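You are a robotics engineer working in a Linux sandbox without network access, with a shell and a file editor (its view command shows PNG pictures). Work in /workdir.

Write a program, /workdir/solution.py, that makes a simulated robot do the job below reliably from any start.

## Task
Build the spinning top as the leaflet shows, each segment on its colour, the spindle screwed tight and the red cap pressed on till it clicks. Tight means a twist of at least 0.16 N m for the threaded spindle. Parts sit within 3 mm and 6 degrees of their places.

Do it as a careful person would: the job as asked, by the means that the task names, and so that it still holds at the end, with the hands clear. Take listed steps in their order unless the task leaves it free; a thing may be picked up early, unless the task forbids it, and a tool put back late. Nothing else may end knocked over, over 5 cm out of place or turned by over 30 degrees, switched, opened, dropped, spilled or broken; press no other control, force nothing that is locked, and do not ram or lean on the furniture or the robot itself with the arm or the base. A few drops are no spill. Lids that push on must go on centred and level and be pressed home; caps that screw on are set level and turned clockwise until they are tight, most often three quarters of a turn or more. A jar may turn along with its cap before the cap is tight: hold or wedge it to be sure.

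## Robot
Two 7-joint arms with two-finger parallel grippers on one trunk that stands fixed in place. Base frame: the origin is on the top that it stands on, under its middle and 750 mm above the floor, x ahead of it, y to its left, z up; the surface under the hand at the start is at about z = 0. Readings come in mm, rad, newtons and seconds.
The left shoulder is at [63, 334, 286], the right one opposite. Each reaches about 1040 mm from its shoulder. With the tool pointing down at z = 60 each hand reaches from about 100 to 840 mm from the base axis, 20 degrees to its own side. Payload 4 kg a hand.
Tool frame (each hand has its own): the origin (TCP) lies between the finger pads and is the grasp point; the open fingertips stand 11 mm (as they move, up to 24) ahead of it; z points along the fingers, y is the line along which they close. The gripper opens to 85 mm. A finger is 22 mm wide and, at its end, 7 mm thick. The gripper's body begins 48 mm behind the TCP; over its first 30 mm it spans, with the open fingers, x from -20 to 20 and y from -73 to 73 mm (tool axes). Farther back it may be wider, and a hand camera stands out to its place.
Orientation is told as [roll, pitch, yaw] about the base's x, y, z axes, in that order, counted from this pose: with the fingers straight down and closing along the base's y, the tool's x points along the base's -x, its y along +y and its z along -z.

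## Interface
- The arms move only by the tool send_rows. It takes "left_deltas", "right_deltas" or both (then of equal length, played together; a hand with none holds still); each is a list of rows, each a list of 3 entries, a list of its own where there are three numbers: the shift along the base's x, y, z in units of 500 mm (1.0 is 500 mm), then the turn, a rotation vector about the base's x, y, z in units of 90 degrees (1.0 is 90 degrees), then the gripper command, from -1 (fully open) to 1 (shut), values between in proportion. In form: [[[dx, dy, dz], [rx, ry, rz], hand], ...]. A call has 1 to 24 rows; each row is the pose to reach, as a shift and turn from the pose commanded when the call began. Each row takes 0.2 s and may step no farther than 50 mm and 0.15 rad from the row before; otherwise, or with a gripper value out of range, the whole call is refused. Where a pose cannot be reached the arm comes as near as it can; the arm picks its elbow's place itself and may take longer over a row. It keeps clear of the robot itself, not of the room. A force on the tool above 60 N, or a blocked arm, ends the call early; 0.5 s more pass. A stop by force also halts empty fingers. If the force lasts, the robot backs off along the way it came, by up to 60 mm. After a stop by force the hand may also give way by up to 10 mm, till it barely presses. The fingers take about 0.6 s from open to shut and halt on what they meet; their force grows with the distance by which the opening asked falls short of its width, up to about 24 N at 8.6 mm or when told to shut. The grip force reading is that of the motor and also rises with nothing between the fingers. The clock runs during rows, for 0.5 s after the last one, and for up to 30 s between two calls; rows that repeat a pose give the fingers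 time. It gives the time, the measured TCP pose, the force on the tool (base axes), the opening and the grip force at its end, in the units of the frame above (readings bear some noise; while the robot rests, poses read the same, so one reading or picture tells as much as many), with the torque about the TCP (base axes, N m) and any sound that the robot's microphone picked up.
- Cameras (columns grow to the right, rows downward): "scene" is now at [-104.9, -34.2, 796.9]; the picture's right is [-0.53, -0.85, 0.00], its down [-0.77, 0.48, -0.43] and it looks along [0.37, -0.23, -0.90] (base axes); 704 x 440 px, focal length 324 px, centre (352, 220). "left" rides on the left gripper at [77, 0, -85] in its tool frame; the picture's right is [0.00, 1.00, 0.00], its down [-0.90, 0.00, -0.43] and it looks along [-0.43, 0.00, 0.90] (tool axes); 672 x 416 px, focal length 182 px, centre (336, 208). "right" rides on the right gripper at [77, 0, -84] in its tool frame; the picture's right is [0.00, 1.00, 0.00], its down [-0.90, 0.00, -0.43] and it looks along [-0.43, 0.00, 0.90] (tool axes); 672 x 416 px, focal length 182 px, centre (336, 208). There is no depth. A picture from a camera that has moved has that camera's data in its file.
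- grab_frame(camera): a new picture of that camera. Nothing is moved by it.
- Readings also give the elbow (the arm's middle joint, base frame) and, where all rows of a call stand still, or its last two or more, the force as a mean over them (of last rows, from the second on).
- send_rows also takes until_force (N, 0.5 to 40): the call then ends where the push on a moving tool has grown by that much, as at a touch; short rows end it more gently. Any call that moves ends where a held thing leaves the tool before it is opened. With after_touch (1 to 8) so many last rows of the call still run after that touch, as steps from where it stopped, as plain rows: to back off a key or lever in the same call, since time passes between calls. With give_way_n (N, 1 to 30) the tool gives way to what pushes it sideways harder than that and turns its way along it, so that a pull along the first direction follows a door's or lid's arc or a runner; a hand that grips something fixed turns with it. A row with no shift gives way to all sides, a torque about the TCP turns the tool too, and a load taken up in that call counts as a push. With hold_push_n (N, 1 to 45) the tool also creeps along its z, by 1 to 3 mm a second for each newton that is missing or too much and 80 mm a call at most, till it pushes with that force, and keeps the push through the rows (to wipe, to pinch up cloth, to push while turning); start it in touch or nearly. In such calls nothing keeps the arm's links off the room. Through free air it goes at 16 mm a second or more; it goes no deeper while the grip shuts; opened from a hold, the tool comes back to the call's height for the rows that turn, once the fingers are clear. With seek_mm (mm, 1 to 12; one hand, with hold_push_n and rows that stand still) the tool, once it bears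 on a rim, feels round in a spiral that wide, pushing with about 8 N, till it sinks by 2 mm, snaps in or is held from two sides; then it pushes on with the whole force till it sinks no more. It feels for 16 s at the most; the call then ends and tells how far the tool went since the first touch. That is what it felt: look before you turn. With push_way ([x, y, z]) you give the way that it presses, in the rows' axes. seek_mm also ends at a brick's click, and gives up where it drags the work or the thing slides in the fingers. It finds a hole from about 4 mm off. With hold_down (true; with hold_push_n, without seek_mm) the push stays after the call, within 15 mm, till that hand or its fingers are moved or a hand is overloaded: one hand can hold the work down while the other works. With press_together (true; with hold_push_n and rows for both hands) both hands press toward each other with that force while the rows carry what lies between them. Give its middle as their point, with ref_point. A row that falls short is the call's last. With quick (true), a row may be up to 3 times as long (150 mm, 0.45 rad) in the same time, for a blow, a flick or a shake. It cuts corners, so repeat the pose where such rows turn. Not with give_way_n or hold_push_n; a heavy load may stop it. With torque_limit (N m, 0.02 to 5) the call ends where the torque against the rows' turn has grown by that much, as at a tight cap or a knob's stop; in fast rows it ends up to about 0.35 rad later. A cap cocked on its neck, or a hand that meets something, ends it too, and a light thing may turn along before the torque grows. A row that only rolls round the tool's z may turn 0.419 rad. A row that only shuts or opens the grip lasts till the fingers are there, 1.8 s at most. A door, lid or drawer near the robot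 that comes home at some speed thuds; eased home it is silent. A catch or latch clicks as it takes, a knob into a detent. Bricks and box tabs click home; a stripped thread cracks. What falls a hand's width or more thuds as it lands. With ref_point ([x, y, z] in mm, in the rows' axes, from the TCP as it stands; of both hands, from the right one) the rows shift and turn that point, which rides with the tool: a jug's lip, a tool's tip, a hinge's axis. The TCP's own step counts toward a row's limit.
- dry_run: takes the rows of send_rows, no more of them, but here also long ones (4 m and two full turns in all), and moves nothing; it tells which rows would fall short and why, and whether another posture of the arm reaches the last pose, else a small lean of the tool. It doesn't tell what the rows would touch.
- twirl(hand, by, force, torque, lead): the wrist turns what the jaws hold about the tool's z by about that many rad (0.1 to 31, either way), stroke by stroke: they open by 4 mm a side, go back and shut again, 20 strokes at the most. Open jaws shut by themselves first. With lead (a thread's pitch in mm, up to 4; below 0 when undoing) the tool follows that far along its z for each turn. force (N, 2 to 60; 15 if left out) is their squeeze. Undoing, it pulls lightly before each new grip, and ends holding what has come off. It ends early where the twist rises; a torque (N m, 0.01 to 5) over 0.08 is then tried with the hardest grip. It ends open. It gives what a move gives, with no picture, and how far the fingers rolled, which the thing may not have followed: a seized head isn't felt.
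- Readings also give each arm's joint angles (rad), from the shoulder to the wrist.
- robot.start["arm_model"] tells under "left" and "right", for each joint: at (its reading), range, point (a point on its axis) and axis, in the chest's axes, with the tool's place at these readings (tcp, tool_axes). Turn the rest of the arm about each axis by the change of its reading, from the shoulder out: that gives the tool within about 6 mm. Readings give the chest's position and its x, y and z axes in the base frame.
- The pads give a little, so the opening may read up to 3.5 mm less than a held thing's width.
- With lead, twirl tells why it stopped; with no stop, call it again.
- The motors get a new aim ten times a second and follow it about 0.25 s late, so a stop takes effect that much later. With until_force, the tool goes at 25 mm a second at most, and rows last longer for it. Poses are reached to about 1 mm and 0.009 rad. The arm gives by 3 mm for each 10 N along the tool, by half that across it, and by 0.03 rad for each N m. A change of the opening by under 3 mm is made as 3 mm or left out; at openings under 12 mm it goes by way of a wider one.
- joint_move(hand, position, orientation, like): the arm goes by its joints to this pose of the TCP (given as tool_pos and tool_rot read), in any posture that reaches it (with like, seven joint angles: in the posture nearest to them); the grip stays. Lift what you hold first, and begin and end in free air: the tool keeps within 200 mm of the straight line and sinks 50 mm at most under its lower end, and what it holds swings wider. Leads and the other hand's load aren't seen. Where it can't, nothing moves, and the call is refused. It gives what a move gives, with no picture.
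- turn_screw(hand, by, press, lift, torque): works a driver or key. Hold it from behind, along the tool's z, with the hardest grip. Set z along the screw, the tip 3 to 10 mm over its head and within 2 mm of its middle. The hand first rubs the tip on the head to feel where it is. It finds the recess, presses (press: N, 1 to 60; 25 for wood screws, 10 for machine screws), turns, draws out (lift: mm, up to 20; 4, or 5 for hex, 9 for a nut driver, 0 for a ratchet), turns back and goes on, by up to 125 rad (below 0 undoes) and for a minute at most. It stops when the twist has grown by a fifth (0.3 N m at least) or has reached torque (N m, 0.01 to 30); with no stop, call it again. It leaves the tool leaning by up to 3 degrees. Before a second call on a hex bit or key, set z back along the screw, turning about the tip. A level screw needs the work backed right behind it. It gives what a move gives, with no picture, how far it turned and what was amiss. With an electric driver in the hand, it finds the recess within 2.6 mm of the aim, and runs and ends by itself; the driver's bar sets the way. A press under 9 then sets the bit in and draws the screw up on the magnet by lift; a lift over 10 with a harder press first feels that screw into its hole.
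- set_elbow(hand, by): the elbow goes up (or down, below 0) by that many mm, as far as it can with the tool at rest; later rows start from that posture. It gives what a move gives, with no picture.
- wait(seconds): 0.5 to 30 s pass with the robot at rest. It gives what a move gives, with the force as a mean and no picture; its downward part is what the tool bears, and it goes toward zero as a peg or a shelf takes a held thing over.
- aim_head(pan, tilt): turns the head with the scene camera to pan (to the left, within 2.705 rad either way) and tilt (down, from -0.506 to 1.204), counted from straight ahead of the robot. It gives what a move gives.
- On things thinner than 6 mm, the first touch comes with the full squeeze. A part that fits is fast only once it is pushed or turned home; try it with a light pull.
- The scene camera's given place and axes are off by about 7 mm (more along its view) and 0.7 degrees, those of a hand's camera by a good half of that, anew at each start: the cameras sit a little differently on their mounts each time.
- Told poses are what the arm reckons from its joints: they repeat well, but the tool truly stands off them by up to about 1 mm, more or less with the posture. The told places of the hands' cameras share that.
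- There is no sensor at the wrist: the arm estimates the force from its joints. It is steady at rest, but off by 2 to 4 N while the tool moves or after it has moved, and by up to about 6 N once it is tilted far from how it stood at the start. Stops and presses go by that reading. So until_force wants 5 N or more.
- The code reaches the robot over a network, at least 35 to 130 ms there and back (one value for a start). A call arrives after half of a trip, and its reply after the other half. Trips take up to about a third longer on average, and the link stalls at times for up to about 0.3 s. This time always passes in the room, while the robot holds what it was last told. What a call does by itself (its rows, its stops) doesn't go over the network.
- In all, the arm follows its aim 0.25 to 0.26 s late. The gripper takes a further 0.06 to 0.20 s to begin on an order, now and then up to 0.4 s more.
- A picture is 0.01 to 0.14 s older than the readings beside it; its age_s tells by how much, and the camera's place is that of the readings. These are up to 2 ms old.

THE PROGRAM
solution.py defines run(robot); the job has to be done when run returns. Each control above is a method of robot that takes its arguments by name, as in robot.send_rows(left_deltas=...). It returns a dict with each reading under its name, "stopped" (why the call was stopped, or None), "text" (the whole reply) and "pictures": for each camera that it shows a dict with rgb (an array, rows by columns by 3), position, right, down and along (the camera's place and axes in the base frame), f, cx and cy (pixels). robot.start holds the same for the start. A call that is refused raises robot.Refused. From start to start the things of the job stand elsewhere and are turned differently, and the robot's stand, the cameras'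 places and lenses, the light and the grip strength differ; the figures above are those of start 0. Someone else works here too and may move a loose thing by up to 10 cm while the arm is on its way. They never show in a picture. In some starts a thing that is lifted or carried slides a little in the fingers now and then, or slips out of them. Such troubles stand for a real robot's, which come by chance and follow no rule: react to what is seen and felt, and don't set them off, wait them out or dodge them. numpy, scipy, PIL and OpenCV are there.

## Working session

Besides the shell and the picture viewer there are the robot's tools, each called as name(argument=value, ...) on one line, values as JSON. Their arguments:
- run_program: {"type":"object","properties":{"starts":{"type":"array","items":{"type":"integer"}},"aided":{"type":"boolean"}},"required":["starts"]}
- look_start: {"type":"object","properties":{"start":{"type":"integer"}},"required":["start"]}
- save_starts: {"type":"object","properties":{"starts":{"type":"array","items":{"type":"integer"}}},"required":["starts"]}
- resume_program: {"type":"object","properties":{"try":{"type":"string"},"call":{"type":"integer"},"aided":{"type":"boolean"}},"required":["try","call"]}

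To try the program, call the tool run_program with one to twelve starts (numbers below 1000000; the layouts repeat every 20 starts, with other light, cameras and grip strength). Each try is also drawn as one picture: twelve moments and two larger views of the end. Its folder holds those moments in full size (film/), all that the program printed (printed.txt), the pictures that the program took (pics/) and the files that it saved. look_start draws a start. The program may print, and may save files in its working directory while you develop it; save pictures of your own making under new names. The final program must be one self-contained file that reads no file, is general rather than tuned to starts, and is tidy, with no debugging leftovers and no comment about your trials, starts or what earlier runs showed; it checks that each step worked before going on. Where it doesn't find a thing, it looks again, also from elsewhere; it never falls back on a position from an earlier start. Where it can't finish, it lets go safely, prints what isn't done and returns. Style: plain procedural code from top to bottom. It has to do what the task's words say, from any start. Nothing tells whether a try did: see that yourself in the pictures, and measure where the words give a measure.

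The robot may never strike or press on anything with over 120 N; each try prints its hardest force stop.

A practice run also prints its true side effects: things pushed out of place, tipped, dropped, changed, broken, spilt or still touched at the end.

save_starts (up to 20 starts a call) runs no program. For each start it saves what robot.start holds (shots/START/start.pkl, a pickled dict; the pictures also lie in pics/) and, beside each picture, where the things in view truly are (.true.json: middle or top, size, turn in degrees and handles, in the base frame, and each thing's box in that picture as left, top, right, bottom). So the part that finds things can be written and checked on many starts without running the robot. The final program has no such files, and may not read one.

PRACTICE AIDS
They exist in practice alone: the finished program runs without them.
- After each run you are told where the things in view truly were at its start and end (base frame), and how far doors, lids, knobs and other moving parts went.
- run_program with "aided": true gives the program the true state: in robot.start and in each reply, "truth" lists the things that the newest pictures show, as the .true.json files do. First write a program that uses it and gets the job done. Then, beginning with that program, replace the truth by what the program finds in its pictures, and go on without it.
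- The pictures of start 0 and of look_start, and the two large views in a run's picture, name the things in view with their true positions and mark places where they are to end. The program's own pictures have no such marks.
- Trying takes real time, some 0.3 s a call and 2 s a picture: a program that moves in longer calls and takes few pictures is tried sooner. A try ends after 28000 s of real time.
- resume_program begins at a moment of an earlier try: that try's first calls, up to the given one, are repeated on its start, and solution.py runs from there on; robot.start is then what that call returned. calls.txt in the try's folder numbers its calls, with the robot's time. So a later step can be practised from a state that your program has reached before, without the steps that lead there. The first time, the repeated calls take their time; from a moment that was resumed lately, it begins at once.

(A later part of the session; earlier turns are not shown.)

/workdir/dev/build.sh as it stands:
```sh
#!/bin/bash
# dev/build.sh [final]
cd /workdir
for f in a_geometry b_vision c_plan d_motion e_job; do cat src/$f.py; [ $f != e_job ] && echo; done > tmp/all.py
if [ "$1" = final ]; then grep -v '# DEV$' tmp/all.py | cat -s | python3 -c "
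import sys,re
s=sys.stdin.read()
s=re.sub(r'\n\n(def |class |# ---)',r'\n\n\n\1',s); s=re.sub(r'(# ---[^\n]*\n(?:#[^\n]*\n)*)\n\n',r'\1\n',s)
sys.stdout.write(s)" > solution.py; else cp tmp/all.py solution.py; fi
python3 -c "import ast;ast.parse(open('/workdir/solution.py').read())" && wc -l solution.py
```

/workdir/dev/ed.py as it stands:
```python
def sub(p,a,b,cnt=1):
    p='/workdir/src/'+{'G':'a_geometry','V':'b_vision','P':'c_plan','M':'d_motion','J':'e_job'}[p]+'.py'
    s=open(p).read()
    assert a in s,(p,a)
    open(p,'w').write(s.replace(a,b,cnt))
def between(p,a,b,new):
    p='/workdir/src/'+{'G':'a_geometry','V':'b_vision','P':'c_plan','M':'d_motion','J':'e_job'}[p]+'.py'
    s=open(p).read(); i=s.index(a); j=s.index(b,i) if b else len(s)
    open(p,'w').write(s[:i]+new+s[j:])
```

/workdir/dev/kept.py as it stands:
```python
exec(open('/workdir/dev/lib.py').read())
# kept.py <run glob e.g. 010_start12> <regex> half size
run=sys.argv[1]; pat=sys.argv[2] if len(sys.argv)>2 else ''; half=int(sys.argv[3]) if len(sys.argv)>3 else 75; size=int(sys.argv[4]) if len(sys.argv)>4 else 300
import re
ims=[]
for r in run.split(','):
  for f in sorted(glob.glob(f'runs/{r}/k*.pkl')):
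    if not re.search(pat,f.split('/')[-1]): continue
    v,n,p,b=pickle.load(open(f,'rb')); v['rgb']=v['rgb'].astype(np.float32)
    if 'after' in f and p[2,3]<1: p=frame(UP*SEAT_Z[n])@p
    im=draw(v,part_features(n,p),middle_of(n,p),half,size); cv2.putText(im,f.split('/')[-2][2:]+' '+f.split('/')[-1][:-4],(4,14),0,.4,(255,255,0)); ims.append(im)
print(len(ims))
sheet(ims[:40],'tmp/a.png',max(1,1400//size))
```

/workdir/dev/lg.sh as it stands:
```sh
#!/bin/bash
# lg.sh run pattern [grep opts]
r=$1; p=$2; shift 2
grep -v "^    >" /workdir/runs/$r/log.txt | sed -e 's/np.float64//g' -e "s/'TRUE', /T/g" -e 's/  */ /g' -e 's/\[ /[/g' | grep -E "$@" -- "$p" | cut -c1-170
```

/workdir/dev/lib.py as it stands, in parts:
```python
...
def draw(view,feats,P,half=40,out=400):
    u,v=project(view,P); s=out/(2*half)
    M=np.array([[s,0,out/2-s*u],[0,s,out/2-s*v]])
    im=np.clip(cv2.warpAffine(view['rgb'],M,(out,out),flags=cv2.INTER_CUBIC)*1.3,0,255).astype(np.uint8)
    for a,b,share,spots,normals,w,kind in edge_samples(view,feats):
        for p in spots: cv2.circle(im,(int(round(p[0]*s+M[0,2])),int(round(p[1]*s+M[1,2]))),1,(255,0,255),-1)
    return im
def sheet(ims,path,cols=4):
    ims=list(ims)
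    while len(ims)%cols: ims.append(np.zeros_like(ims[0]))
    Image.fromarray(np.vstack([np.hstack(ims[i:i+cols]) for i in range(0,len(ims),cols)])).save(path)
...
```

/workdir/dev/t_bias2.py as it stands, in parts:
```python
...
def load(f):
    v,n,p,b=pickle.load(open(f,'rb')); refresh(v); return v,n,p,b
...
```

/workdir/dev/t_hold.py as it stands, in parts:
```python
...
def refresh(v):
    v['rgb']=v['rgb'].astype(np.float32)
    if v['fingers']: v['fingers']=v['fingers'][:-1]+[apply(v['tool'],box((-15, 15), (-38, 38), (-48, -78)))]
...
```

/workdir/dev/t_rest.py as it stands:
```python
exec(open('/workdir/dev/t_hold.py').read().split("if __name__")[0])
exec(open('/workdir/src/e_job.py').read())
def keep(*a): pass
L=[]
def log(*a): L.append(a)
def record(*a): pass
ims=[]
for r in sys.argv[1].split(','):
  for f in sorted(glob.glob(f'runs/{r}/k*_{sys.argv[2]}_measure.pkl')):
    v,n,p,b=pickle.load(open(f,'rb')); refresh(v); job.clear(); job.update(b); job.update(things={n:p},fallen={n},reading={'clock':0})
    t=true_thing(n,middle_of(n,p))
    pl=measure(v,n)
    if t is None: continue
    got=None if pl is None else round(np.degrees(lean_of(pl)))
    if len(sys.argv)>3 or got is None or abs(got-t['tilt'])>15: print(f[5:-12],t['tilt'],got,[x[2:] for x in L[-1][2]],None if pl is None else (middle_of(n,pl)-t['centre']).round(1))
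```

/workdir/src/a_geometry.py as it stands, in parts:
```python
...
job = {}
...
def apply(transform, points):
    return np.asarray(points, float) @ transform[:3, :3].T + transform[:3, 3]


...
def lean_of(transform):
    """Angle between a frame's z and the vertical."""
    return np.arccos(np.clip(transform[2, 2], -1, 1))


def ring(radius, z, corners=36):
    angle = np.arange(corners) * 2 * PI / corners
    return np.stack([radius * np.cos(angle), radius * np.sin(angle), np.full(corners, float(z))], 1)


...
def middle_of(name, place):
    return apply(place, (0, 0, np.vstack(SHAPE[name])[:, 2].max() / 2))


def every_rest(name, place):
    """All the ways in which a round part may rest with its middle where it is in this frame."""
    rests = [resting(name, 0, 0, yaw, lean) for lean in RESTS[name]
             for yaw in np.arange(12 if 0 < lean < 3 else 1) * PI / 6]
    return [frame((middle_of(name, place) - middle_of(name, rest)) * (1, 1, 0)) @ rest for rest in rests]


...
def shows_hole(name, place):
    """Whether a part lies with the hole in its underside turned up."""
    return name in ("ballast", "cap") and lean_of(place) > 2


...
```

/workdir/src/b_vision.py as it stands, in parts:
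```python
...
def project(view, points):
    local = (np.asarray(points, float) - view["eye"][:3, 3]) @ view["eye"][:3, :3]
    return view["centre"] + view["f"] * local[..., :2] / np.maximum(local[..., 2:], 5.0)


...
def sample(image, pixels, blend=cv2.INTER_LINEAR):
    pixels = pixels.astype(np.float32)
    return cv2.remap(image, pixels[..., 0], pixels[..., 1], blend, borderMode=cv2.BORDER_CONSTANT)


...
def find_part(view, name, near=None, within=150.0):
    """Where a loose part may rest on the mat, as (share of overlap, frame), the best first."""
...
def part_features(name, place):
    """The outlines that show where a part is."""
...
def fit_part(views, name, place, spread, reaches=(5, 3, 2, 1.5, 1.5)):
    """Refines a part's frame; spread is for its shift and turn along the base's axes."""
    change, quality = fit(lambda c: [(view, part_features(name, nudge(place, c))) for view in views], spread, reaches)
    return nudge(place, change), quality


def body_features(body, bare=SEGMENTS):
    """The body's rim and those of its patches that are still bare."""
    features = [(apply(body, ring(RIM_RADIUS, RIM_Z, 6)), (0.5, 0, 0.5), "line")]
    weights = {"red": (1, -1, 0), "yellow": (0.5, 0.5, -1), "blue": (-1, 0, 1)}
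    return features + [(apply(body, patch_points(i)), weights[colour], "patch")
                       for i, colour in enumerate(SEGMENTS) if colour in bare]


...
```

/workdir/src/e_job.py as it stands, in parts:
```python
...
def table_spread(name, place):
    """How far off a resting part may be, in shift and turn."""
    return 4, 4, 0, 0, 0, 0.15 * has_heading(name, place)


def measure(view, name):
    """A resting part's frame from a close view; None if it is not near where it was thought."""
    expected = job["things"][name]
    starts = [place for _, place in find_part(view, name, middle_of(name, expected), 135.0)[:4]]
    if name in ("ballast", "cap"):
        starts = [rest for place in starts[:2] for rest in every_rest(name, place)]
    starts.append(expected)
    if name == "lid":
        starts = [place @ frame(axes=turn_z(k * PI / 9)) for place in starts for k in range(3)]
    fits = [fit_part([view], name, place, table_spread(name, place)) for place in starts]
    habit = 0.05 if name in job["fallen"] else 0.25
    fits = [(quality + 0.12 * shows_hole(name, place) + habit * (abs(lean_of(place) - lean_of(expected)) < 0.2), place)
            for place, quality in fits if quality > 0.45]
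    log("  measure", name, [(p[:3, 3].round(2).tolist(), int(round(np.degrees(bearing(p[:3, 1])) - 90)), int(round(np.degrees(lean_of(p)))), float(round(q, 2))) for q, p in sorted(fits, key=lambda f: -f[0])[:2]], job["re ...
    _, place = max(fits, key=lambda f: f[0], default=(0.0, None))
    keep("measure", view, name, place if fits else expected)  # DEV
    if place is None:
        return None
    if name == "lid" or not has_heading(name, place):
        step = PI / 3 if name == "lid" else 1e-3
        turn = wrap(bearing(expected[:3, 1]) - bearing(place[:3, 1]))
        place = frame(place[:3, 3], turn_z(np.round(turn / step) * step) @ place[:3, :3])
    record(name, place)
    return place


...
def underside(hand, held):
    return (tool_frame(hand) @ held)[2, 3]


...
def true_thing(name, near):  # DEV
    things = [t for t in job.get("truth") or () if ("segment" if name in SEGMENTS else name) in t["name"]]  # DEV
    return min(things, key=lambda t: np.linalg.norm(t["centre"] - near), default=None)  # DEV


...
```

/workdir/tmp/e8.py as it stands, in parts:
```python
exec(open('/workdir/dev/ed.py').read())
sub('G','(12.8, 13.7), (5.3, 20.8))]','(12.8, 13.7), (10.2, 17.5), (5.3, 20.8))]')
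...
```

```bash
cd /workdir; python3 dev/t_rest.py 016_start4,016_start0 cap all; python3 dev/kept.py 016_start4,016_start0 'cap_measure' 50 230; cat dev/lib.py; cat dev/t_hold.py | head -40
```

```text
016_start4/k46_cap 0 0 [(0, 0.89), (0, 0.87)] [ 0.3  0.7 -0.6]
016_start4/k47_cap 0 0 [(0, 0.83), (0, 0.83)] [ 0.7  0.5 -0.6]
016_start4/k50_cap 146 146 [(146, 0.87), (0, 0.72)] [-0.5  1.2 -0.4]
016_start4/k51_cap 146 146 [(146, 0.7), (146, 0.68)] [-0.6  0.4 -0.4]
016_start4/k54_cap 146 146 [(146, 1.04), (0, 0.96)] [-0.6  1.6 -0.4]
016_start4/k55_cap 146 146 [(146, 1.06), (146, 1.05)] [-0.7  2.1 -0.4]
016_start4/k58_cap 180 0 [(0, 0.81), (0, 0.79)] [ 0.1  4.  -0.6]
016_start4/k59_cap 180 0 [(0, 0.88), (0, 0.88)] [ 0.5  4.5 -0.6]
016_start4/k62_cap 180 0 [(0, 1.03), (0, 1.01)] [ 3.3  2.5 -0.6]
016_start4/k63_cap 180 0 [(0, 0.88), (0, 0.85)] [ 3.5  3.4 -0.6]
016_start4/k66_cap 90 0 [(0, 0.8), (90, 0.77)] [ 0.9 -1.2 -2.6]
016_start4/k67_cap 90 90 [(90, 0.77), (90, 0.77)] [ 0.6  0.2 -0.2]
016_start4/k68_cap 90 90 [(90, 0.8), (90, 0.76)] [-0.3 -0.  -0.2]
016_start0/k46_cap 0 None [] None
016_start0/k47_cap 0 None [] None
016_start0/k48_cap 0 None [] None
016_start0/k49_cap 0 0 [(0, 0.87), (0, 0.85)] [ 1.6 -1.7 -0.6]
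016_start0/k50_cap 0 0 [(0, 0.85), (0, 0.84)] [ 1.9 -1.5 -0.6]
016_start0/k53_cap 180 0 [(0, 0.98), (0, 0.98)] [ 2.6 -0.8 -0.6]
016_start0/k54_cap 180 0 [(0, 0.88), (0, 0.87)] [ 3.  -1.1 -0.6]
20
import sys,json,pickle,time,glob
exec(''.join(open(f'/workdir/src/{n}.py').read() for n in('a_geometry','b_vision','c_plan','d_motion')))
np.set_printoptions(precision=2,suppress=True,linewidth=200)
from PIL import Image
def draw(view,feats,P,half=40,out=400):
    u,v=project(view,P); s=out/(2*half)
    M=np.array([[s,0,out/2-s*u],[0,s,out/2-s*v]])
    im=np.clip(cv2.warpAffine(view['rgb'],M,(out,out),flags=cv2.INTER_CUBIC)*1.3,0,255).astype(np.uint8)
    for a,b,share,spots,normals,w,kind in edge_samples(view,feats):
        for p in spots: cv2.circle(im,(int(round(p[0]*s+M[0,2])),int(round(p[1]*s+M[1,2]))),1,(255,0,255),-1)
    return im
def sheet(ims,path,cols=4):
    ims=list(ims)
    while len(ims)%cols: ims.append(np.zeros_like(ims[0]))
    Image.fromarray(np.vstack([np.hstack(ims[i:i+cols]) for i in range(0,len(ims),cols)])).save(path)
def pic_view(path,mount=np.zeros(6)):
    j=json.load(open(path.replace('.png','.json'))); rgb=np.array(Image.open(path).convert('RGB')).astype(np.float32)
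    told=frame(j['position'],np.stack([j[k] for k in('right','down','along')],1))
    cam=path.split('_')[-1][:-4]
    return mounted({'rgb':rgb,'told':told,'f':j['f'],'camera':cam,'centre':np.array([j['cx'],j['cy']])-.5,'arms':[],'fingers':[]},np.array(mount,float))

def offline(s):
    d=pickle.load(open(f'/workdir/shots/{s}/start.pkl','rb')); job.clear()
    job.update({'reading':d,'arm model':d['arm_model'],'mount':{c:np.zeros(6) for c in('scene','left','right')},'body':{},'top':116})
    job['tool in camera']={h:np.linalg.inv(told_frame(d['pictures'][h]))@tool_frame(h) for h in HANDS}
    return d
exec(open('/workdir/dev/lib.py').read())
import re
def refresh(v):
    v['rgb']=v['rgb'].astype(np.float32)
    if v['fingers']: v['fingers']=v['fingers'][:-1]+[apply(v['tool'],box((-15, 15), (-38, 38), (-48, -78)))]
def truth_of(v,n,p,b):
    pts=np.vstack(SHAPE[n]); mid=apply(p,(pts.min(0)+pts.max(0))/2)
    ts=[t for t in b.get('truth') or () if ('segment' if n in SEGMENTS else n) in t['name']]
    if not ts: return None
    t=min(ts,key=lambda t:np.linalg.norm(t['centre']-mid))
    return ((t['centre']-mid)@v['tool'][:3,:3]).round(1), t['tilt']-round(np.degrees(lean_of(p))), round(float(np.degrees(wrap(np.radians(t['yaw'])-bearing(p[:3,0])))),1)
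if __name__=='__main__':
  N=0; qs={}
  for r in sys.argv[1].split(','):
    for f in sorted(glob.glob(f'runs/{r}/k*_hold.pkl')):
        v,n,p,b=pickle.load(open(f,'rb')); refresh(v)
        held=np.linalg.inv(v['tool'])@p
        s=find_slide(v,n,held); t=truth_of(v,n,p,b); N+=1
        if t is not None and abs(t[1])>3: continue
        real=t is not None and (abs(t[0][2])>2.6 or (n in SEGMENTS and abs(t[2])>3))
        if not real: qs.setdefault(n,[]).append(float(job['slide log'][:4]))
        if real or s is not held: print(f[5:-9].ljust(25),'SLID' if s is not held else 'miss',job['slide log'],t)
  print(N,{n:np.percentile(q,(0,10,50)).round(2).tolist() for n,q in qs.items()})
```

View /workdir/tmp/a.png

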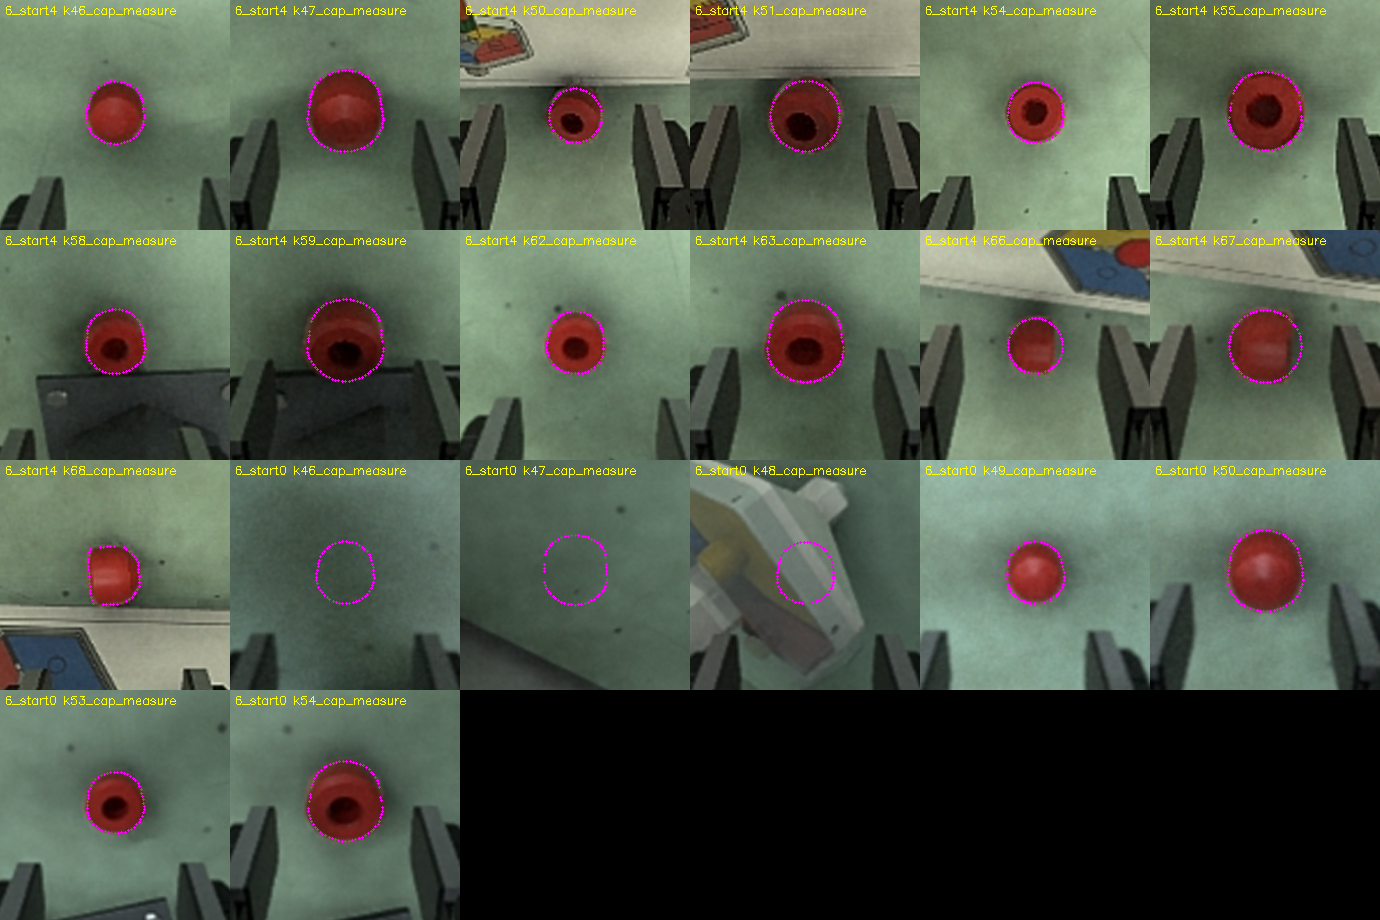

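```bash
cd /workdir; cat > tmp/t1.py <<'E'
exec(open('/workdir/dev/t_hold.py').read().split("if __name__")[0])
exec(open('/workdir/src/e_job.py').read())
ims=[]
for f in ['runs/016_start4/k58_cap_measure.pkl','runs/016_start4/k62_cap_measure.pkl','runs/016_start0/k53_cap_measure.pkl','runs/016_start4/k66_cap_measure.pkl']:
    v,n,p,b=pickle.load(open(f,'rb')); refresh(v); job.clear(); job.update(b)
    st=find_part(v,n,middle_of(n,p),135.)
    print(f,[(round(s,2),q[:3,3].round(1)) for s,q in st], true_thing(n,middle_of(n,p))['centre'])
    best={}
    for r in every_rest(n,st[0][1]):
        pl,q=fit_part([v],n,r,table_spread(n,r)); k=round(np.degrees(lean_of(pl)))
        if q>best.get(k,(0,))[0]: best[k]=(q,pl)
    for k,(q,pl) in best.items():
        print(k,round(q,2),middle_of(n,pl)); ims.append(draw(v,part_features(n,pl),middle_of(n,pl),25,250))
sheet(ims,'tmp/a.png',4)
E
python3 tmp/t1.py
```

```text
runs/016_start4/k58_cap_measure.pkl [(np.float64(0.95), array([256.4,  29.4,  -0. ]))] [256.0, 24.0, 11.0]
0 0.74 [256.07  27.97  10.4 ]
90 0.63 [255.09  24.51  12.8 ]
146 0.48 [256.25  28.88  11.59]
180 0.65 [256.13  24.48  10.4 ]
runs/016_start4/k62_cap_measure.pkl [(np.float64(0.9), array([267.7, -37.3,  -0. ]))] [264.0, -40.0, 11.0]
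0 0.96 [267.29 -37.45  10.4 ]
90 0.71 [267.67 -38.77  12.8 ]
146 0.61 [266.74 -38.25  11.59]
180 0.81 [264.87 -39.47  10.4 ]
runs/016_start0/k53_cap_measure.pkl [(np.float64(0.9), array([ 178.8, -140.1,   -0. ]))] [176.0, -139.0, 11.0]
0 0.93 [ 178.59 -139.82   10.4 ]
90 0.75 [ 174.32 -139.71   12.8 ]
146 0.69 [ 177.81 -139.36   11.59]
180 0.69 [ 175.36 -139.07   10.4 ]
runs/016_start4/k66_cap_measure.pkl [(np.float64(0.85), array([418.3, -40.2,  -0. ]))] [418.0, -40.0, 13.0]
0 0.75 [418.86 -41.2   10.4 ]
90 0.77 [417.81 -39.64  12.8 ]
146 0.43 [418.82 -41.14  11.59]
180 0.46 [419.46 -41.36  10.4 ]
```

View /workdir/tmp/a.png

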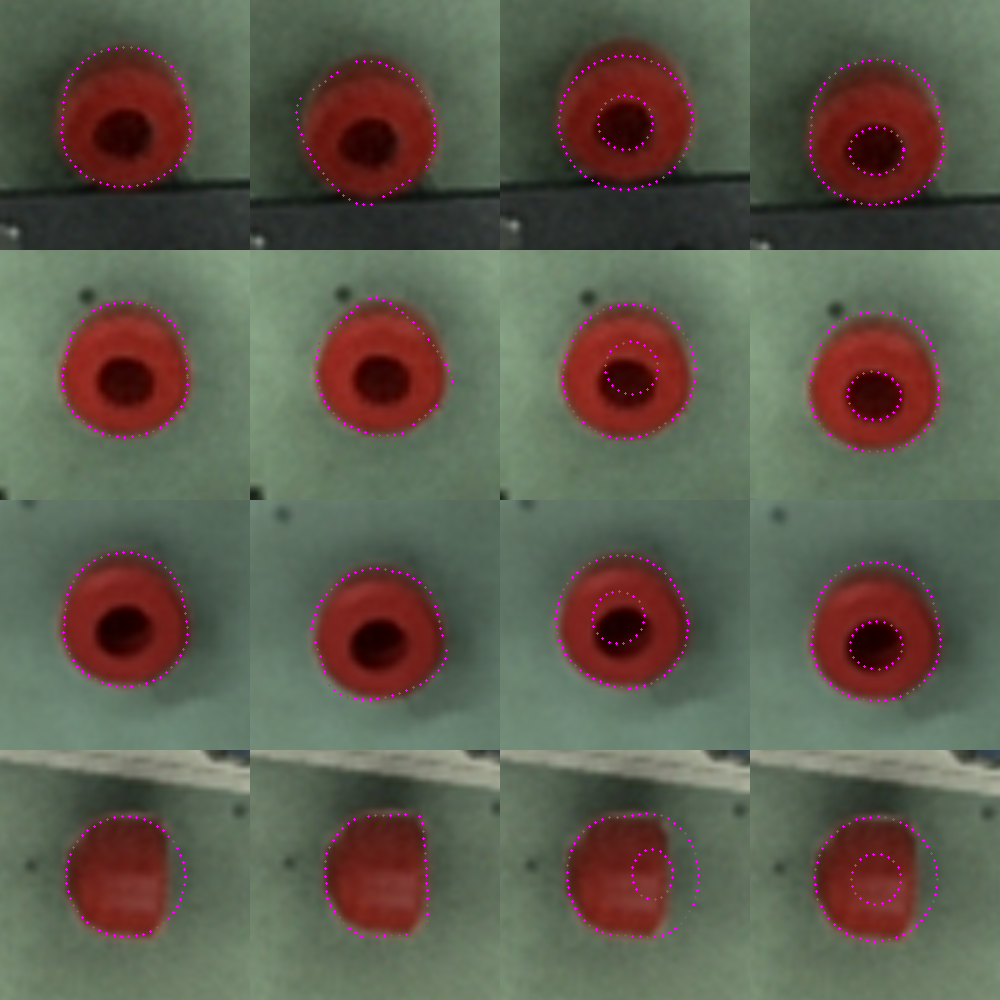

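```bash
cd /workdir; python3 - <<'E'
exec(open('/workdir/dev/ed.py').read())
sub('V','''def body_features(''','''def hole_is_dark(view, place):
    """Whether a view shows a dark hole in the middle of a part's underside."""
    hole, brim = (np.median(sample(view["rgb"], project(view, apply(place, ring(r, 0)))[None])[0, :, 0]) for r in (3, 8))
    return hole < 0.7 * brim


def body_features(''')
sub('J','''    fits = [(quality + 0.12 * shows_hole(name, place) + habit * (abs(lean_of(place) - lean_of(expected)) < 0.2), place)
            for place, quality in fits if quality > 0.45]
''','''    fits = [(quality + habit * (abs(lean_of(place) - lean_of(expected)) < 0.2), place)
            for place, quality in fits if quality > 0.45]
    if name == "cap":
        fits = [(score + shows_hole(name, place) * (hole_is_dark(view, place) - 0.5), place) for score, place in fits]
''')
sub('J','habit = 0.05 if name in job["fallen"] else 0.25','habit = 0.01 if name in job["fallen"] else 0.25')
E
python3 dev/t_rest.py 016_start4,016_start0 cap all; dev/build.sh
```

```text
016_start4/k46_cap 0 0 [(0, 0.85), (0, 0.83)] [ 0.3  0.7 -0.6]
016_start4/k47_cap 0 0 [(0, 0.79), (0, 0.79)] [ 0.7  0.5 -0.6]
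016_start4/k50_cap 146 146 [(146, 1.25), (146, 1.1)] [-0.5  1.2 -0.4]
016_start4/k51_cap 146 146 [(146, 1.08), (146, 1.06)] [-0.6  0.4 -0.4]
016_start4/k54_cap 146 146 [(146, 1.42), (146, 1.19)] [-0.6  1.6 -0.4]
016_start4/k55_cap 146 146 [(146, 1.44), (146, 1.43)] [-0.7  2.1 -0.4]
016_start4/k58_cap 180 180 [(180, 1.15), (146, 0.98)] [ 0.1  0.5 -0.6]
016_start4/k59_cap 180 180 [(180, 1.1), (0, 0.84)] [ 0.4 -0.1 -0.6]
016_start4/k62_cap 180 180 [(180, 1.31), (146, 1.11)] [ 0.9  0.5 -0.6]
016_start4/k63_cap 180 180 [(180, 1.13), (146, 1.12)] [ 0.7  0.5 -0.6]
016_start4/k66_cap 90 90 [(90, 0.77), (0, 0.76)] [-0.2  0.4 -0.2]
016_start4/k67_cap 90 90 [(90, 0.77), (90, 0.77)] [ 0.6  0.2 -0.2]
016_start4/k68_cap 90 90 [(90, 0.76), (90, 0.72)] [-0.3 -0.  -0.2]
016_start0/k46_cap 0 None [] None
016_start0/k47_cap 0 None [] None
016_start0/k48_cap 0 None [] None
016_start0/k49_cap 0 0 [(0, 0.83), (0, 0.81)] [ 1.6 -1.7 -0.6]
016_start0/k50_cap 0 0 [(0, 0.81), (0, 0.8)] [ 1.9 -1.5 -0.6]
016_start0/k53_cap 180 146 [(146, 1.19), (180, 1.19)] [ 1.8 -0.4  0.6]
016_start0/k54_cap 180 180 [(180, 1.13), (146, 1.04)] [-1.3 -0.1 -0.6]
1644 solution.py
```

run_program(starts=[10,12,13,14,15,16], aided=true)

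```text
start 10: the program ran to its end; ended at 866 s after 447 calls; force stops 0; side effects: none; picture: runs/018_start10/film.png
truly, at the start (base frame, mm): ballast weight middle [22.0, 174.0, 13.0], turned 8.0 degrees; colour segment middle [259.0, 217.0, 10.0], turned -3.0 degrees; colour segment middle [132.0, 235.0, 10.0], turned -70.0 degrees; colour segment middle [203.0, 102.0, 10.0], turned -90.0 degrees; dome lid middle [264.0, -422.0, 18.0], turned -169.0 degrees; grip sleeve middle [-68.0, -240.0, 19.0], turned 8.0 degrees; threaded spindle middle [102.0, -126.0, 10.0], turned -97.0 degrees; end cap middle [184.0, -286.0, 11.0], turned 52.0 degrees; leaflet middle [418.0, 40.0, 133.0], turned -96.0 degrees; spinning top body middle [143.0, 10.0, 62.0], turned -90.0 degrees
truly, at the end (base frame, mm): ballast weight middle [144.0, 10.0, 68.0], turned -117.0 degrees; colour segment middle [144.0, -20.0, 74.0], turned -90.0 degrees; colour segment middle [169.0, 24.0, 74.0], turned 31.0 degrees; colour segment middle [117.0, 25.0, 74.0], turned 150.0 degrees; dome lid middle [143.0, 10.0, 86.0], turned 89.0 degrees; grip sleeve middle [142.0, 10.0, 139.0], turned 118.0 degrees; threaded spindle middle [143.0, 10.0, 137.0], turned -110.0 degrees; end cap middle [143.0, 10.0, 172.0], turned -11.0 degrees; wafer cone middle [237.0, -732.0, 49.0], turned -90.0 degrees; wafer cone middle [237.0, -800.0, 49.0], turned -90.0 degrees; wafer rim middle [127.0, -715.0, 9.0], turned -98.0 degrees; wooden cone stand middle [237.0, -800.0, 33.0], turned -90.0 degrees
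Trying again: the red does not go down into its seat
Trying again: the lid slipped out of the fingers
left to do: []

start 12: the program ran to its end; ended at 690 s after 356 calls; force stops 0; side effects: none; picture: runs/018_start12/film.png
truly, at the start (base frame, mm): ballast weight middle [371.0, 122.0, 13.0], turned 5.0 degrees; colour segment middle [382.0, 285.0, 10.0], turned 71.0 degrees; colour segment middle [377.0, 429.0, 10.0], turned 58.0 degrees; colour segment middle [193.0, 297.0, 10.0], turned 15.0 degrees; dome lid middle [287.0, -141.0, 18.0], turned -93.0 degrees; grip sleeve middle [200.0, -281.0, 19.0], turned -117.0 degrees; threaded spindle middle [368.0, -357.0, 10.0], turned 134.0 degrees; end cap middle [288.0, -258.0, 11.0], turned 106.0 degrees; spinning top body middle [293.0, 10.0, 62.0], turned -90.0 degrees; leaflet middle [576.0, -9.0, 133.0], turned -101.0 degrees
truly, at the end (base frame, mm): ballast weight middle [293.0, 10.0, 68.0], turned -119.0 degrees; colour segment middle [292.0, -20.0, 74.0], turned -92.0 degrees; colour segment middle [319.0, 24.0, 74.0], turned 28.0 degrees; colour segment middle [268.0, 25.0, 74.0], turned 148.0 degrees; dome lid middle [293.0, 10.0, 86.0], turned -31.0 degrees; grip sleeve middle [293.0, 9.0, 139.0], turned -144.0 degrees; threaded spindle middle [293.0, 10.0, 137.0], turned 139.0 degrees; end cap middle [293.0, 10.0, 172.0], turned -140.0 degrees; wafer cone middle [387.0, -732.0, 49.0], turned -90.0 degrees; wafer rim middle [277.0, -715.0, 9.0], turned -98.0 degrees; wafer cone middle [387.0, -800.0, 49.0], turned -90.0 degrees
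left to do: []

start 13: the program ran to its end; ended at 818 s after 436 calls; force stops 0; side effects: none; picture: runs/018_start13/film.png
truly, at the start (base frame, mm): ballast weight middle [322.0, 76.0, 13.0], turned 96.0 degrees; colour segment middle [390.0, 188.0, 10.0], turned 90.0 degrees; colour segment middle [113.0, 105.0, 10.0], turned -98.0 degrees; colour segment middle [140.0, -26.0, 10.0], turned -62.0 degrees; dome lid middle [289.0, -425.0, 18.0], turned -101.0 degrees; threaded spindle middle [131.0, -240.0, 10.0], turned -123.0 degrees; end cap middle [259.0, -282.0, 11.0], turned 29.0 degrees; leaflet middle [533.0, -141.0, 133.0], turned -91.0 degrees; spinning top body middle [293.0, -90.0, 62.0], turned -90.0 degrees; wafer cone middle [387.0, -832.0, 49.0], turned -90.0 degrees; wafer rim middle [277.0, -815.0, 9.0], turned -98.0 degrees; wafer cone middle [387.0, -900.0, 49.0], turned -90.0 degrees; wooden cone stand middle [387.0, -900.0, 33.0], turned -90.0 degrees
truly, at the end (base frame, mm): ballast weight middle [293.0, -91.0, 69.0], turned -168.0 degrees; colour segment middle [292.0, -120.0, 75.0], turned -93.0 degrees; colour segment middle [319.0, -77.0, 75.0], turned 27.0 degrees; colour segment middle [268.0, -74.0, 75.0], turned 147.0 degrees; dome lid middle [293.0, -90.0, 87.0], turned -153.0 degrees; grip sleeve middle [97.0, -402.0, 19.0], turned 154.0 degrees; threaded spindle middle [293.0, -90.0, 138.0], turned -81.0 degrees; end cap middle [259.0, -282.0, 11.0], turned 29.0 degrees
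Trying again: the ballast slipped out of the fingers
Trying again: the ballast slipped out of the fingers
Trying again: the lid does not go down into its seat
Trying again: no way to the sleeve was found
Trying again: no way to the sleeve was found
Trying again: no way to the sleeve was found
Trying again: no way to the sleeve was found
Trying again: no way to the sleeve was found
left to do: ['sleeve', 'cap']

start 14: the program ran to its end; ended at 1046 s after 530 calls; force stops 0; side effects: none; picture: runs/018_start14/film.png
truly, at the start (base frame, mm): ballast weight middle [315.0, 250.0, 13.0], turned -173.0 degrees; colour segment middle [190.0, 302.0, 10.0], turned 157.0 degrees; colour segment middle [343.0, 453.0, 10.0], turned 35.0 degrees; colour segment middle [388.0, 136.0, 10.0], turned 10.0 degrees; dome lid middle [312.0, -82.0, 18.0], turned -42.0 degrees; grip sleeve middle [188.0, 156.0, 19.0], turned 143.0 degrees; threaded spindle middle [180.0, -176.0, 10.0], turned 131.0 degrees; end cap middle [491.0, -169.0, 11.0], turned 142.0 degrees; spinning top body middle [293.0, 110.0, 62.0], turned -90.0 degrees; leaflet middle [565.0, 154.0, 133.0], turned -95.0 degrees
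truly, at the end (base frame, mm): colour segment middle [294.0, 80.0, 74.0], turned -91.0 degrees; colour segment middle [319.0, 125.0, 74.0], turned 30.0 degrees; colour segment middle [268.0, 125.0, 74.0], turned 151.0 degrees; dome lid middle [293.0, 110.0, 86.0], turned 90.0 degrees; grip sleeve middle [294.0, 110.0, 139.0], turned 20.0 degrees; threaded spindle middle [293.0, 110.0, 137.0], turned 30.0 degrees; end cap middle [476.0, -171.0, 13.0], turned 31.0 degrees; wafer cone middle [387.0, -632.0, 49.0], turned -90.0 degrees; wafer rim middle [277.0, -615.0, 9.0], turned -98.0 degrees; wafer cone middle [387.0, -700.0, 49.0], turned -90.0 degrees; wooden cone stand middle [387.0, -700.0, 33.0], turned -90.0 degrees; wafer cone middle [387.0, -768.0, 49.0], turned -90.0 degrees
Trying again: the cap slipped out of the fingers
Trying again: the cap does not stay in its place
Trying again: the cap does not stay in its place
Trying again: the cap does not stay in its place
Trying again: the cap does not stay in its place
left to do: ['cap']

start 15: the program ran to its end; ended at 740 s after 368 calls; force stops 0; side effects: none; picture: runs/018_start15/film.png
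truly, at the start (base frame, mm): ballast weight middle [359.0, 59.0, 13.0], turned 103.0 degrees; colour segment middle [101.0, 458.0, 10.0], turned -158.0 degrees; colour segment middle [371.0, 471.0, 10.0], turned 124.0 degrees; colour segment middle [169.0, 303.0, 10.0], turned -129.0 degrees; dome lid middle [146.0, -6.0, 18.0], turned -12.0 degrees; grip sleeve middle [248.0, -218.0, 19.0], turned -96.0 degrees; threaded spindle middle [255.0, 88.0, 10.0], turned -129.0 degrees; end cap middle [333.0, -186.0, 11.0], turned -56.0 degrees; spinning top body middle [293.0, 210.0, 62.0], turned -90.0 degrees; leaflet middle [558.0, 178.0, 133.0], turned -83.0 degrees
truly, at the end (base frame, mm): ballast weight middle [292.0, 210.0, 68.0], turned -14.0 degrees; colour segment middle [292.0, 180.0, 74.0], turned -90.0 degrees; colour segment middle [319.0, 225.0, 74.0], turned 29.0 degrees; colour segment middle [267.0, 225.0, 74.0], turned 149.0 degrees; dome lid middle [293.0, 210.0, 86.0], turned 89.0 degrees; grip sleeve middle [293.0, 210.0, 139.0], turned 54.0 degrees; threaded spindle middle [293.0, 210.0, 137.0], turned 12.0 degrees; end cap middle [293.0, 210.0, 172.0], turned 100.0 degrees; wafer cone middle [387.0, -532.0, 49.0], turned -90.0 degrees; wafer cone middle [387.0, -600.0, 49.0], turned -90.0 degrees; wafer cone middle [387.0, -668.0, 49.0], turned -90.0 degrees; wafer rim middle [277.0, -515.0, 9.0], turned -98.0 degrees; wooden cone stand middle [387.0, -600.0, 33.0], turned -90.0 degrees
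left to do: []

start 16: the program ran to its end; ended at 807 s after 407 calls; force stops 0; side effects: none; picture: runs/018_start16/film.png
truly, at the start (base frame, mm): ballast weight middle [190.0, 384.0, 13.0], turned 60.0 degrees; colour segment middle [172.0, 236.0, 10.0], turned -43.0 degrees; colour segment middle [526.0, 326.0, 10.0], turned -74.0 degrees; colour segment middle [371.0, 226.0, 10.0], turned 163.0 degrees; dome lid middle [375.0, -400.0, 18.0], turned -57.0 degrees; grip sleeve middle [187.0, -154.0, 19.0], turned 176.0 degrees; threaded spindle middle [292.0, -206.0, 10.0], turned -54.0 degrees; end cap middle [222.0, -211.0, 11.0], turned -95.0 degrees; spinning top body middle [293.0, 10.0, 62.0], turned -90.0 degrees; leaflet middle [568.0, -18.0, 133.0], turned -93.0 degrees
truly, at the end (base frame, mm): ballast weight middle [293.0, 9.0, 68.0], turned -89.0 degrees; colour segment middle [293.0, -20.0, 74.0], turned -90.0 degrees; colour segment middle [320.0, 24.0, 74.0], turned 30.0 degrees; colour segment middle [267.0, 25.0, 74.0], turned 149.0 degrees; dome lid middle [293.0, 10.0, 86.0], turned 90.0 degrees; grip sleeve middle [293.0, 11.0, 139.0], turned -169.0 degrees; threaded spindle middle [293.0, 10.0, 137.0], turned 58.0 degrees; end cap middle [293.0, 10.0, 172.0], turned 24.0 degrees; wafer cone middle [387.0, -732.0, 49.0], turned -90.0 degrees; wafer rim middle [277.0, -715.0, 9.0], turned -98.0 degrees; wafer cone middle [387.0, -800.0, 49.0], turned -90.0 degrees
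Trying again: the red is not where it was seen
left to do: []
```

```bash
cd /workdir; dev/lg.sh 018_start13 '.' | awk 'NR<=48' | cut -c1-200; echo ......; dev/lg.sh 018_start13 'lid' -A8 | tail -50 | head -42
```

```text
calibrated left [-2.25 2.96 4.55] [-0.32 -0.24 -0.03] [292.55 -90.26 0.02] -90.31 0.96 49.1
calibrated right [0.69 -0.45 -13.67] [-0.28 -0.05 -0.05] [294.18 -89.83 -0.12] -89.49 0.98 79.3
search ('ballast', 'red', 'yellow', 'blue', 'lid', 'spindle', 'sleeve', 'cap') {'yellow': [115.0, 110.0], 'lid': [286.0, -424.0], 'sleeve': [100.0, -406.0], 'ballast': [3
plan ballast left 0 0 fit [322.41, 76.75, 34.4, 0.05, 0.0]
 measure ballast [([321.65, 75.97, 0.0], 3, 0, 0.95), ([321.62, 75.93, 0.0], 0, 0, 0.93)] 94.3 (T[322.0, 76.0, 13.0], 96.0, 0)
 closer [-0.22 -0.1 ] 0.68 (T[322.0, 76.0, 13.0], 96.0, 0)
 gripped 19.4 22.8 [0.2 0.5 0. ]
 held [-0.66 -0.51 34.22] 0.72 (T[-0.4, 0.6, 0.0], 0, 93.1)
SETBACK the ballast slipped out of the fingers 107.5
 lost ballast [array([308. , -51.5 , 163.7 , -4.35, -0.01])] 107.5
 rests [('t weight', [320.0, 12.0, 13.0], -153.0, 0)]
plan ballast left 240 0 fit [320.46, 10.51, 34.4, 4.19, 0.0]
 measure ballast [([319.35, 11.52, 0.0], 0, 0, 0.99), ([319.35, 11.52, 0.0], 0, 0, 0.99)] 124.5 (T[320.0, 12.0, 13.0], -153.0, 0)
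 closer [0.25 0.22] 0.86 (T[320.0, 12.0, 13.0], -153.0, 0)
 gripped 18.6 22.8 [-0.6 -0.2 -0.1]
 held [1.16 -0.44 34.83] 0.76 (T[0.6, 0.9, 0.0], 0, -153.0)
SETBACK the ballast slipped out of the fingers 131.3
 lost ballast [array([319.4 , 11.1 , 65.1 , -2.09, 0. ])] 131.3
 rests [('t weight', [320.0, 11.0, 13.0], -155.0, 0)]
plan ballast right 225 0 fit [320.12, 8.98, 34.4, 4.03, 0.0]
 measure ballast [([320.77, 10.39, 0.0], 0, 0, 1.01), ([320.78, 10.38, 0.0], 6, 0, 1.01)] 148.5 (T[320.0, 11.0, 13.0], -155.0, 0)
 closer [0.03 0.15] 0.99 (T[320.0, 11.0, 13.0], -155.0, 0)
 gripped 19.4 23.0 [0. -1. 1.4]
 held [-1.87 -0.02 34.6 ] 0.97 (T[-0.2, -1.0, 0.0], 0, -160.7)
 hold 19.4 0.56 0.56 [0. -0. 0.4] [-0. 0. 0.] 157.4 (T[-0.6, -0.5, 0.5], 0, -163.0) 
 over [-0.53 0.04 69.52] 161.7
 down [294.05 -89.39 116.5 ] [-1.1 -0.1 3.1] and): the force on the tool changed by as muc 19.4 163.1
 down [294.05 -89.49 115.8 ] [-1. 1.2 0.5] and): the force on the tool changed by as muc 19.4 164.3
 seek stopped in row 2 (right hand): it sank and bears again, or is held from two sides; the commanded pose is now the measured one
 down [291.73 -90.94 54.76] [-0.1 1. -0.3] and): it sank and bears again, or is held fro 18.6 176.6
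 after [-0.93 -1.26 0. ] 0.89 (T[293.0, -90.0, 68.0], -165.0, 0)
plan red left 180 0 fit [390.66, 182.65, 34.0, -1.49, 0.0]
 measure red [([390.15, 182.82, 0.0], -270, 0, 1.25), ([390.15, 182.82, 0.0], -270, 0, 1.25)] 190.4 (T[390.0, 188.0, 10.0], 90.0, 0)
 closer [-0.74 0.02] 0.74 (T[390.0, 188.0, 10.0], 90.0, 0)
 gripped 12.2 22.6 [-0.2 -0.4 -1.3]
 held [1.14 -0.07 33.97] 0.61 (T[0.4, -0.0, 0.0], 0, -0.4)
 hold 12.2 0.15 0.70 [0. -0.1 -1.5] [0. 0. 8.] 207.0 (T[-0.6, -0.5, -1.0], 0, -7.3) SLID
 over [-0.03 -1.15 19.83] 213.1
 down [293.18 -116.62 64.55] [-1.2 0.8 -0.1] nd): the force on the tool changed by as much 12.2 215.6
 after [-0.27 0.74 0. ] 0.82 (T[293.0, -120.0, 74.0], -90.0, 0)
plan yellow right -17 0 fit [114.53, 109.5, 34.0, -1.98, 0.0]
 measure yellow [([115.33, 109.12, 0.0], -98, 0, 1.25), ([115.32, 109.12, 0.0], -98, 0, 1.25)] 234.0 (T[113.0, 105.0, 10.0], -98.0, 0)
 closer [-0.44 -0.07] 0.95 (T[113.0, 105.0, 10.0], -98.0, 0)
 gripped 12.2 22.5 [0.6 1.1 2.3]
 held [-2.2 -0.08 34.15] 0.9 (T[0.3, -1.2, -0.0], 0, -0.2)
 hold 12.2 0.73 0.76 [-0. -0.1 -0.2] [-0. -0. 0.] 247.1 (T[1.3, -0.5, -0.3], 0, -0.7) 
 over [0.16 -0.42 19.98] 250.7
 down [316.43 -77.24 63.86] [-0.3 0.6 2. ] and): the force on the tool changed by as muc 12.2 253.2
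......
search ('ballast', 'red', 'yellow', 'blue', 'lid', 'spindle', 'sleeve', 'cap') {'yellow': [115.0, 110.0], 'lid': [286.0, -424.0], 'sleeve': [100.0, -406.0], 'ballast': [3
plan ballast left 0 0 fit [322.41, 76.75, 34.4, 0.05, 0.0]
 measure ballast [([321.65, 75.97, 0.0], 3, 0, 0.95), ([321.62, 75.93, 0.0], 0, 0, 0.93)] 94.3 (T[322.0, 76.0, 13.0], 96.0, 0)
 closer [-0.22 -0.1 ] 0.68 (T[322.0, 76.0, 13.0], 96.0, 0)
 gripped 19.4 22.8 [0.2 0.5 0. ]
 held [-0.66 -0.51 34.22] 0.72 (T[-0.4, 0.6, 0.0], 0, 93.1)
SETBACK the ballast slipped out of the fingers 107.5
 lost ballast [array([308. , -51.5 , 163.7 , -4.35, -0.01])] 107.5
 rests [('t weight', [320.0, 12.0, 13.0], -153.0, 0)]
--
plan lid right 120 -20 -20 [291.4, -429.14, 49.42, 2.42, -0.35]
 measure lid [([289.69, -424.98, 0.0], 20, 0, 1.2), ([289.66, -424.97, 0.0], 20, 0, 1.2)] 316.6 (T[289.0, -425.0, 18.0], -101.0, 0)
 closer [0.13 -0.23] 0.78 (T[289.0, -425.0, 18.0], -101.0, 0)
 gripped 25.1 23.1 [0.1 0.5 -0.2]
 held [7.94 -0.05 49.37] 0.89 (T[-1.2, 0.7, 0.4], 0, -120.8)
 aside [373.25 -494.74 49.43 2.62 -0.35]
 hold 25.1 0.93 0.93 [-0.1 -0. -0.3] [0. 0. -0.] 326.1 (T[-1.2, 1.1, 0.1], 0, -121.1) 
 down [0.55 -0.06 0.17] [-1.4 1. 0.2] True
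plan lid right 0 0 fit [365.47, -490.09, 47.11, 0.53, 0.0]
 measure lid [([366.99, -490.74, 0.0], 30, 0, 1.12), ([366.99, -490.73, 0.0], 30, 0, 1.12)] 339.3 (T[367.0, -491.0, 18.0], -91.0, 0)
 closer [0.8 0.35] 0.79 (T[367.0, -491.0, 18.0], -91.0, 0)
 gripped 25.1 23.0 [-0.7 0.8 0. ]
 held [-0.22 0.12 47.14] 0.41 (T[0.5, 0.2, -0.0], 0, -120.8)
 hold 24.7 0.42 0.84 [0. -0. 1.7] [0. 0. 0.] 355.8 (T[-0.8, -1.0, 2.6], 0, -120.5) 
 over [-0.95 0.06 55.28] 360.0
 down [292.83 -90.37 70.76] [-2.2 0.3 0.5] hand): the force on the tool changed by as mu 24.7 364.7
 down [292.73 -90.37 70.76] [-1.6 -0.3 0.6] and): the force on the tool changed by as muc 24.7 365.7
 seek None
--
SETBACK the lid does not go down into its seat 421.0
 aside [259.78 105. 48.19 4.19 0.01]
 hold 24.7 0.39 0.78 [-0. -0. 1.6] [0. 0. 0.] 425.6 (T[-1.1, -1.6, 2.4], 1, -119.9) 
 down [0.22 0.5 1.71] [-1.1 1.4 2.3] True
 rests [('dome lid', [260.0, 106.0, 18.0], 120.0, 0)]
plan lid right 120 0 fit [260.61, 106.55, 47.11, 2.12, 0.0]
 measure lid [([261.24, 105.79, 0.0], 1, 0, 1.21), ([261.24, 105.81, 0.0], 1, 0, 1.21)] 452.2 (T[260.0, 106.0, 18.0], 120.0, 0)
 closer [0.04 0.54] 0.69 (T[260.0, 106.0, 18.0], 120.0, 0)
 gripped 25.1 22.7 [1. 0.8 2.8]
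 held [-1.98 -0.09 47.26] 0.72 (T[-1.0, 1.0, 0.0], 0, 118.8)
 hold 24.7 0.00 0.84 [0. 0. 3.2] [0. 0. -0.] 464.2 (T[-0.8, 0.1, 3.3], 0, 119.4) SLID
 over [-0.42 -0.31 56.16] 467.5
 down [294.48 -89.99 97.44] [-0.6 0.2 2.4] hand): the force on the tool changed by as mu 24.7 470.4
```

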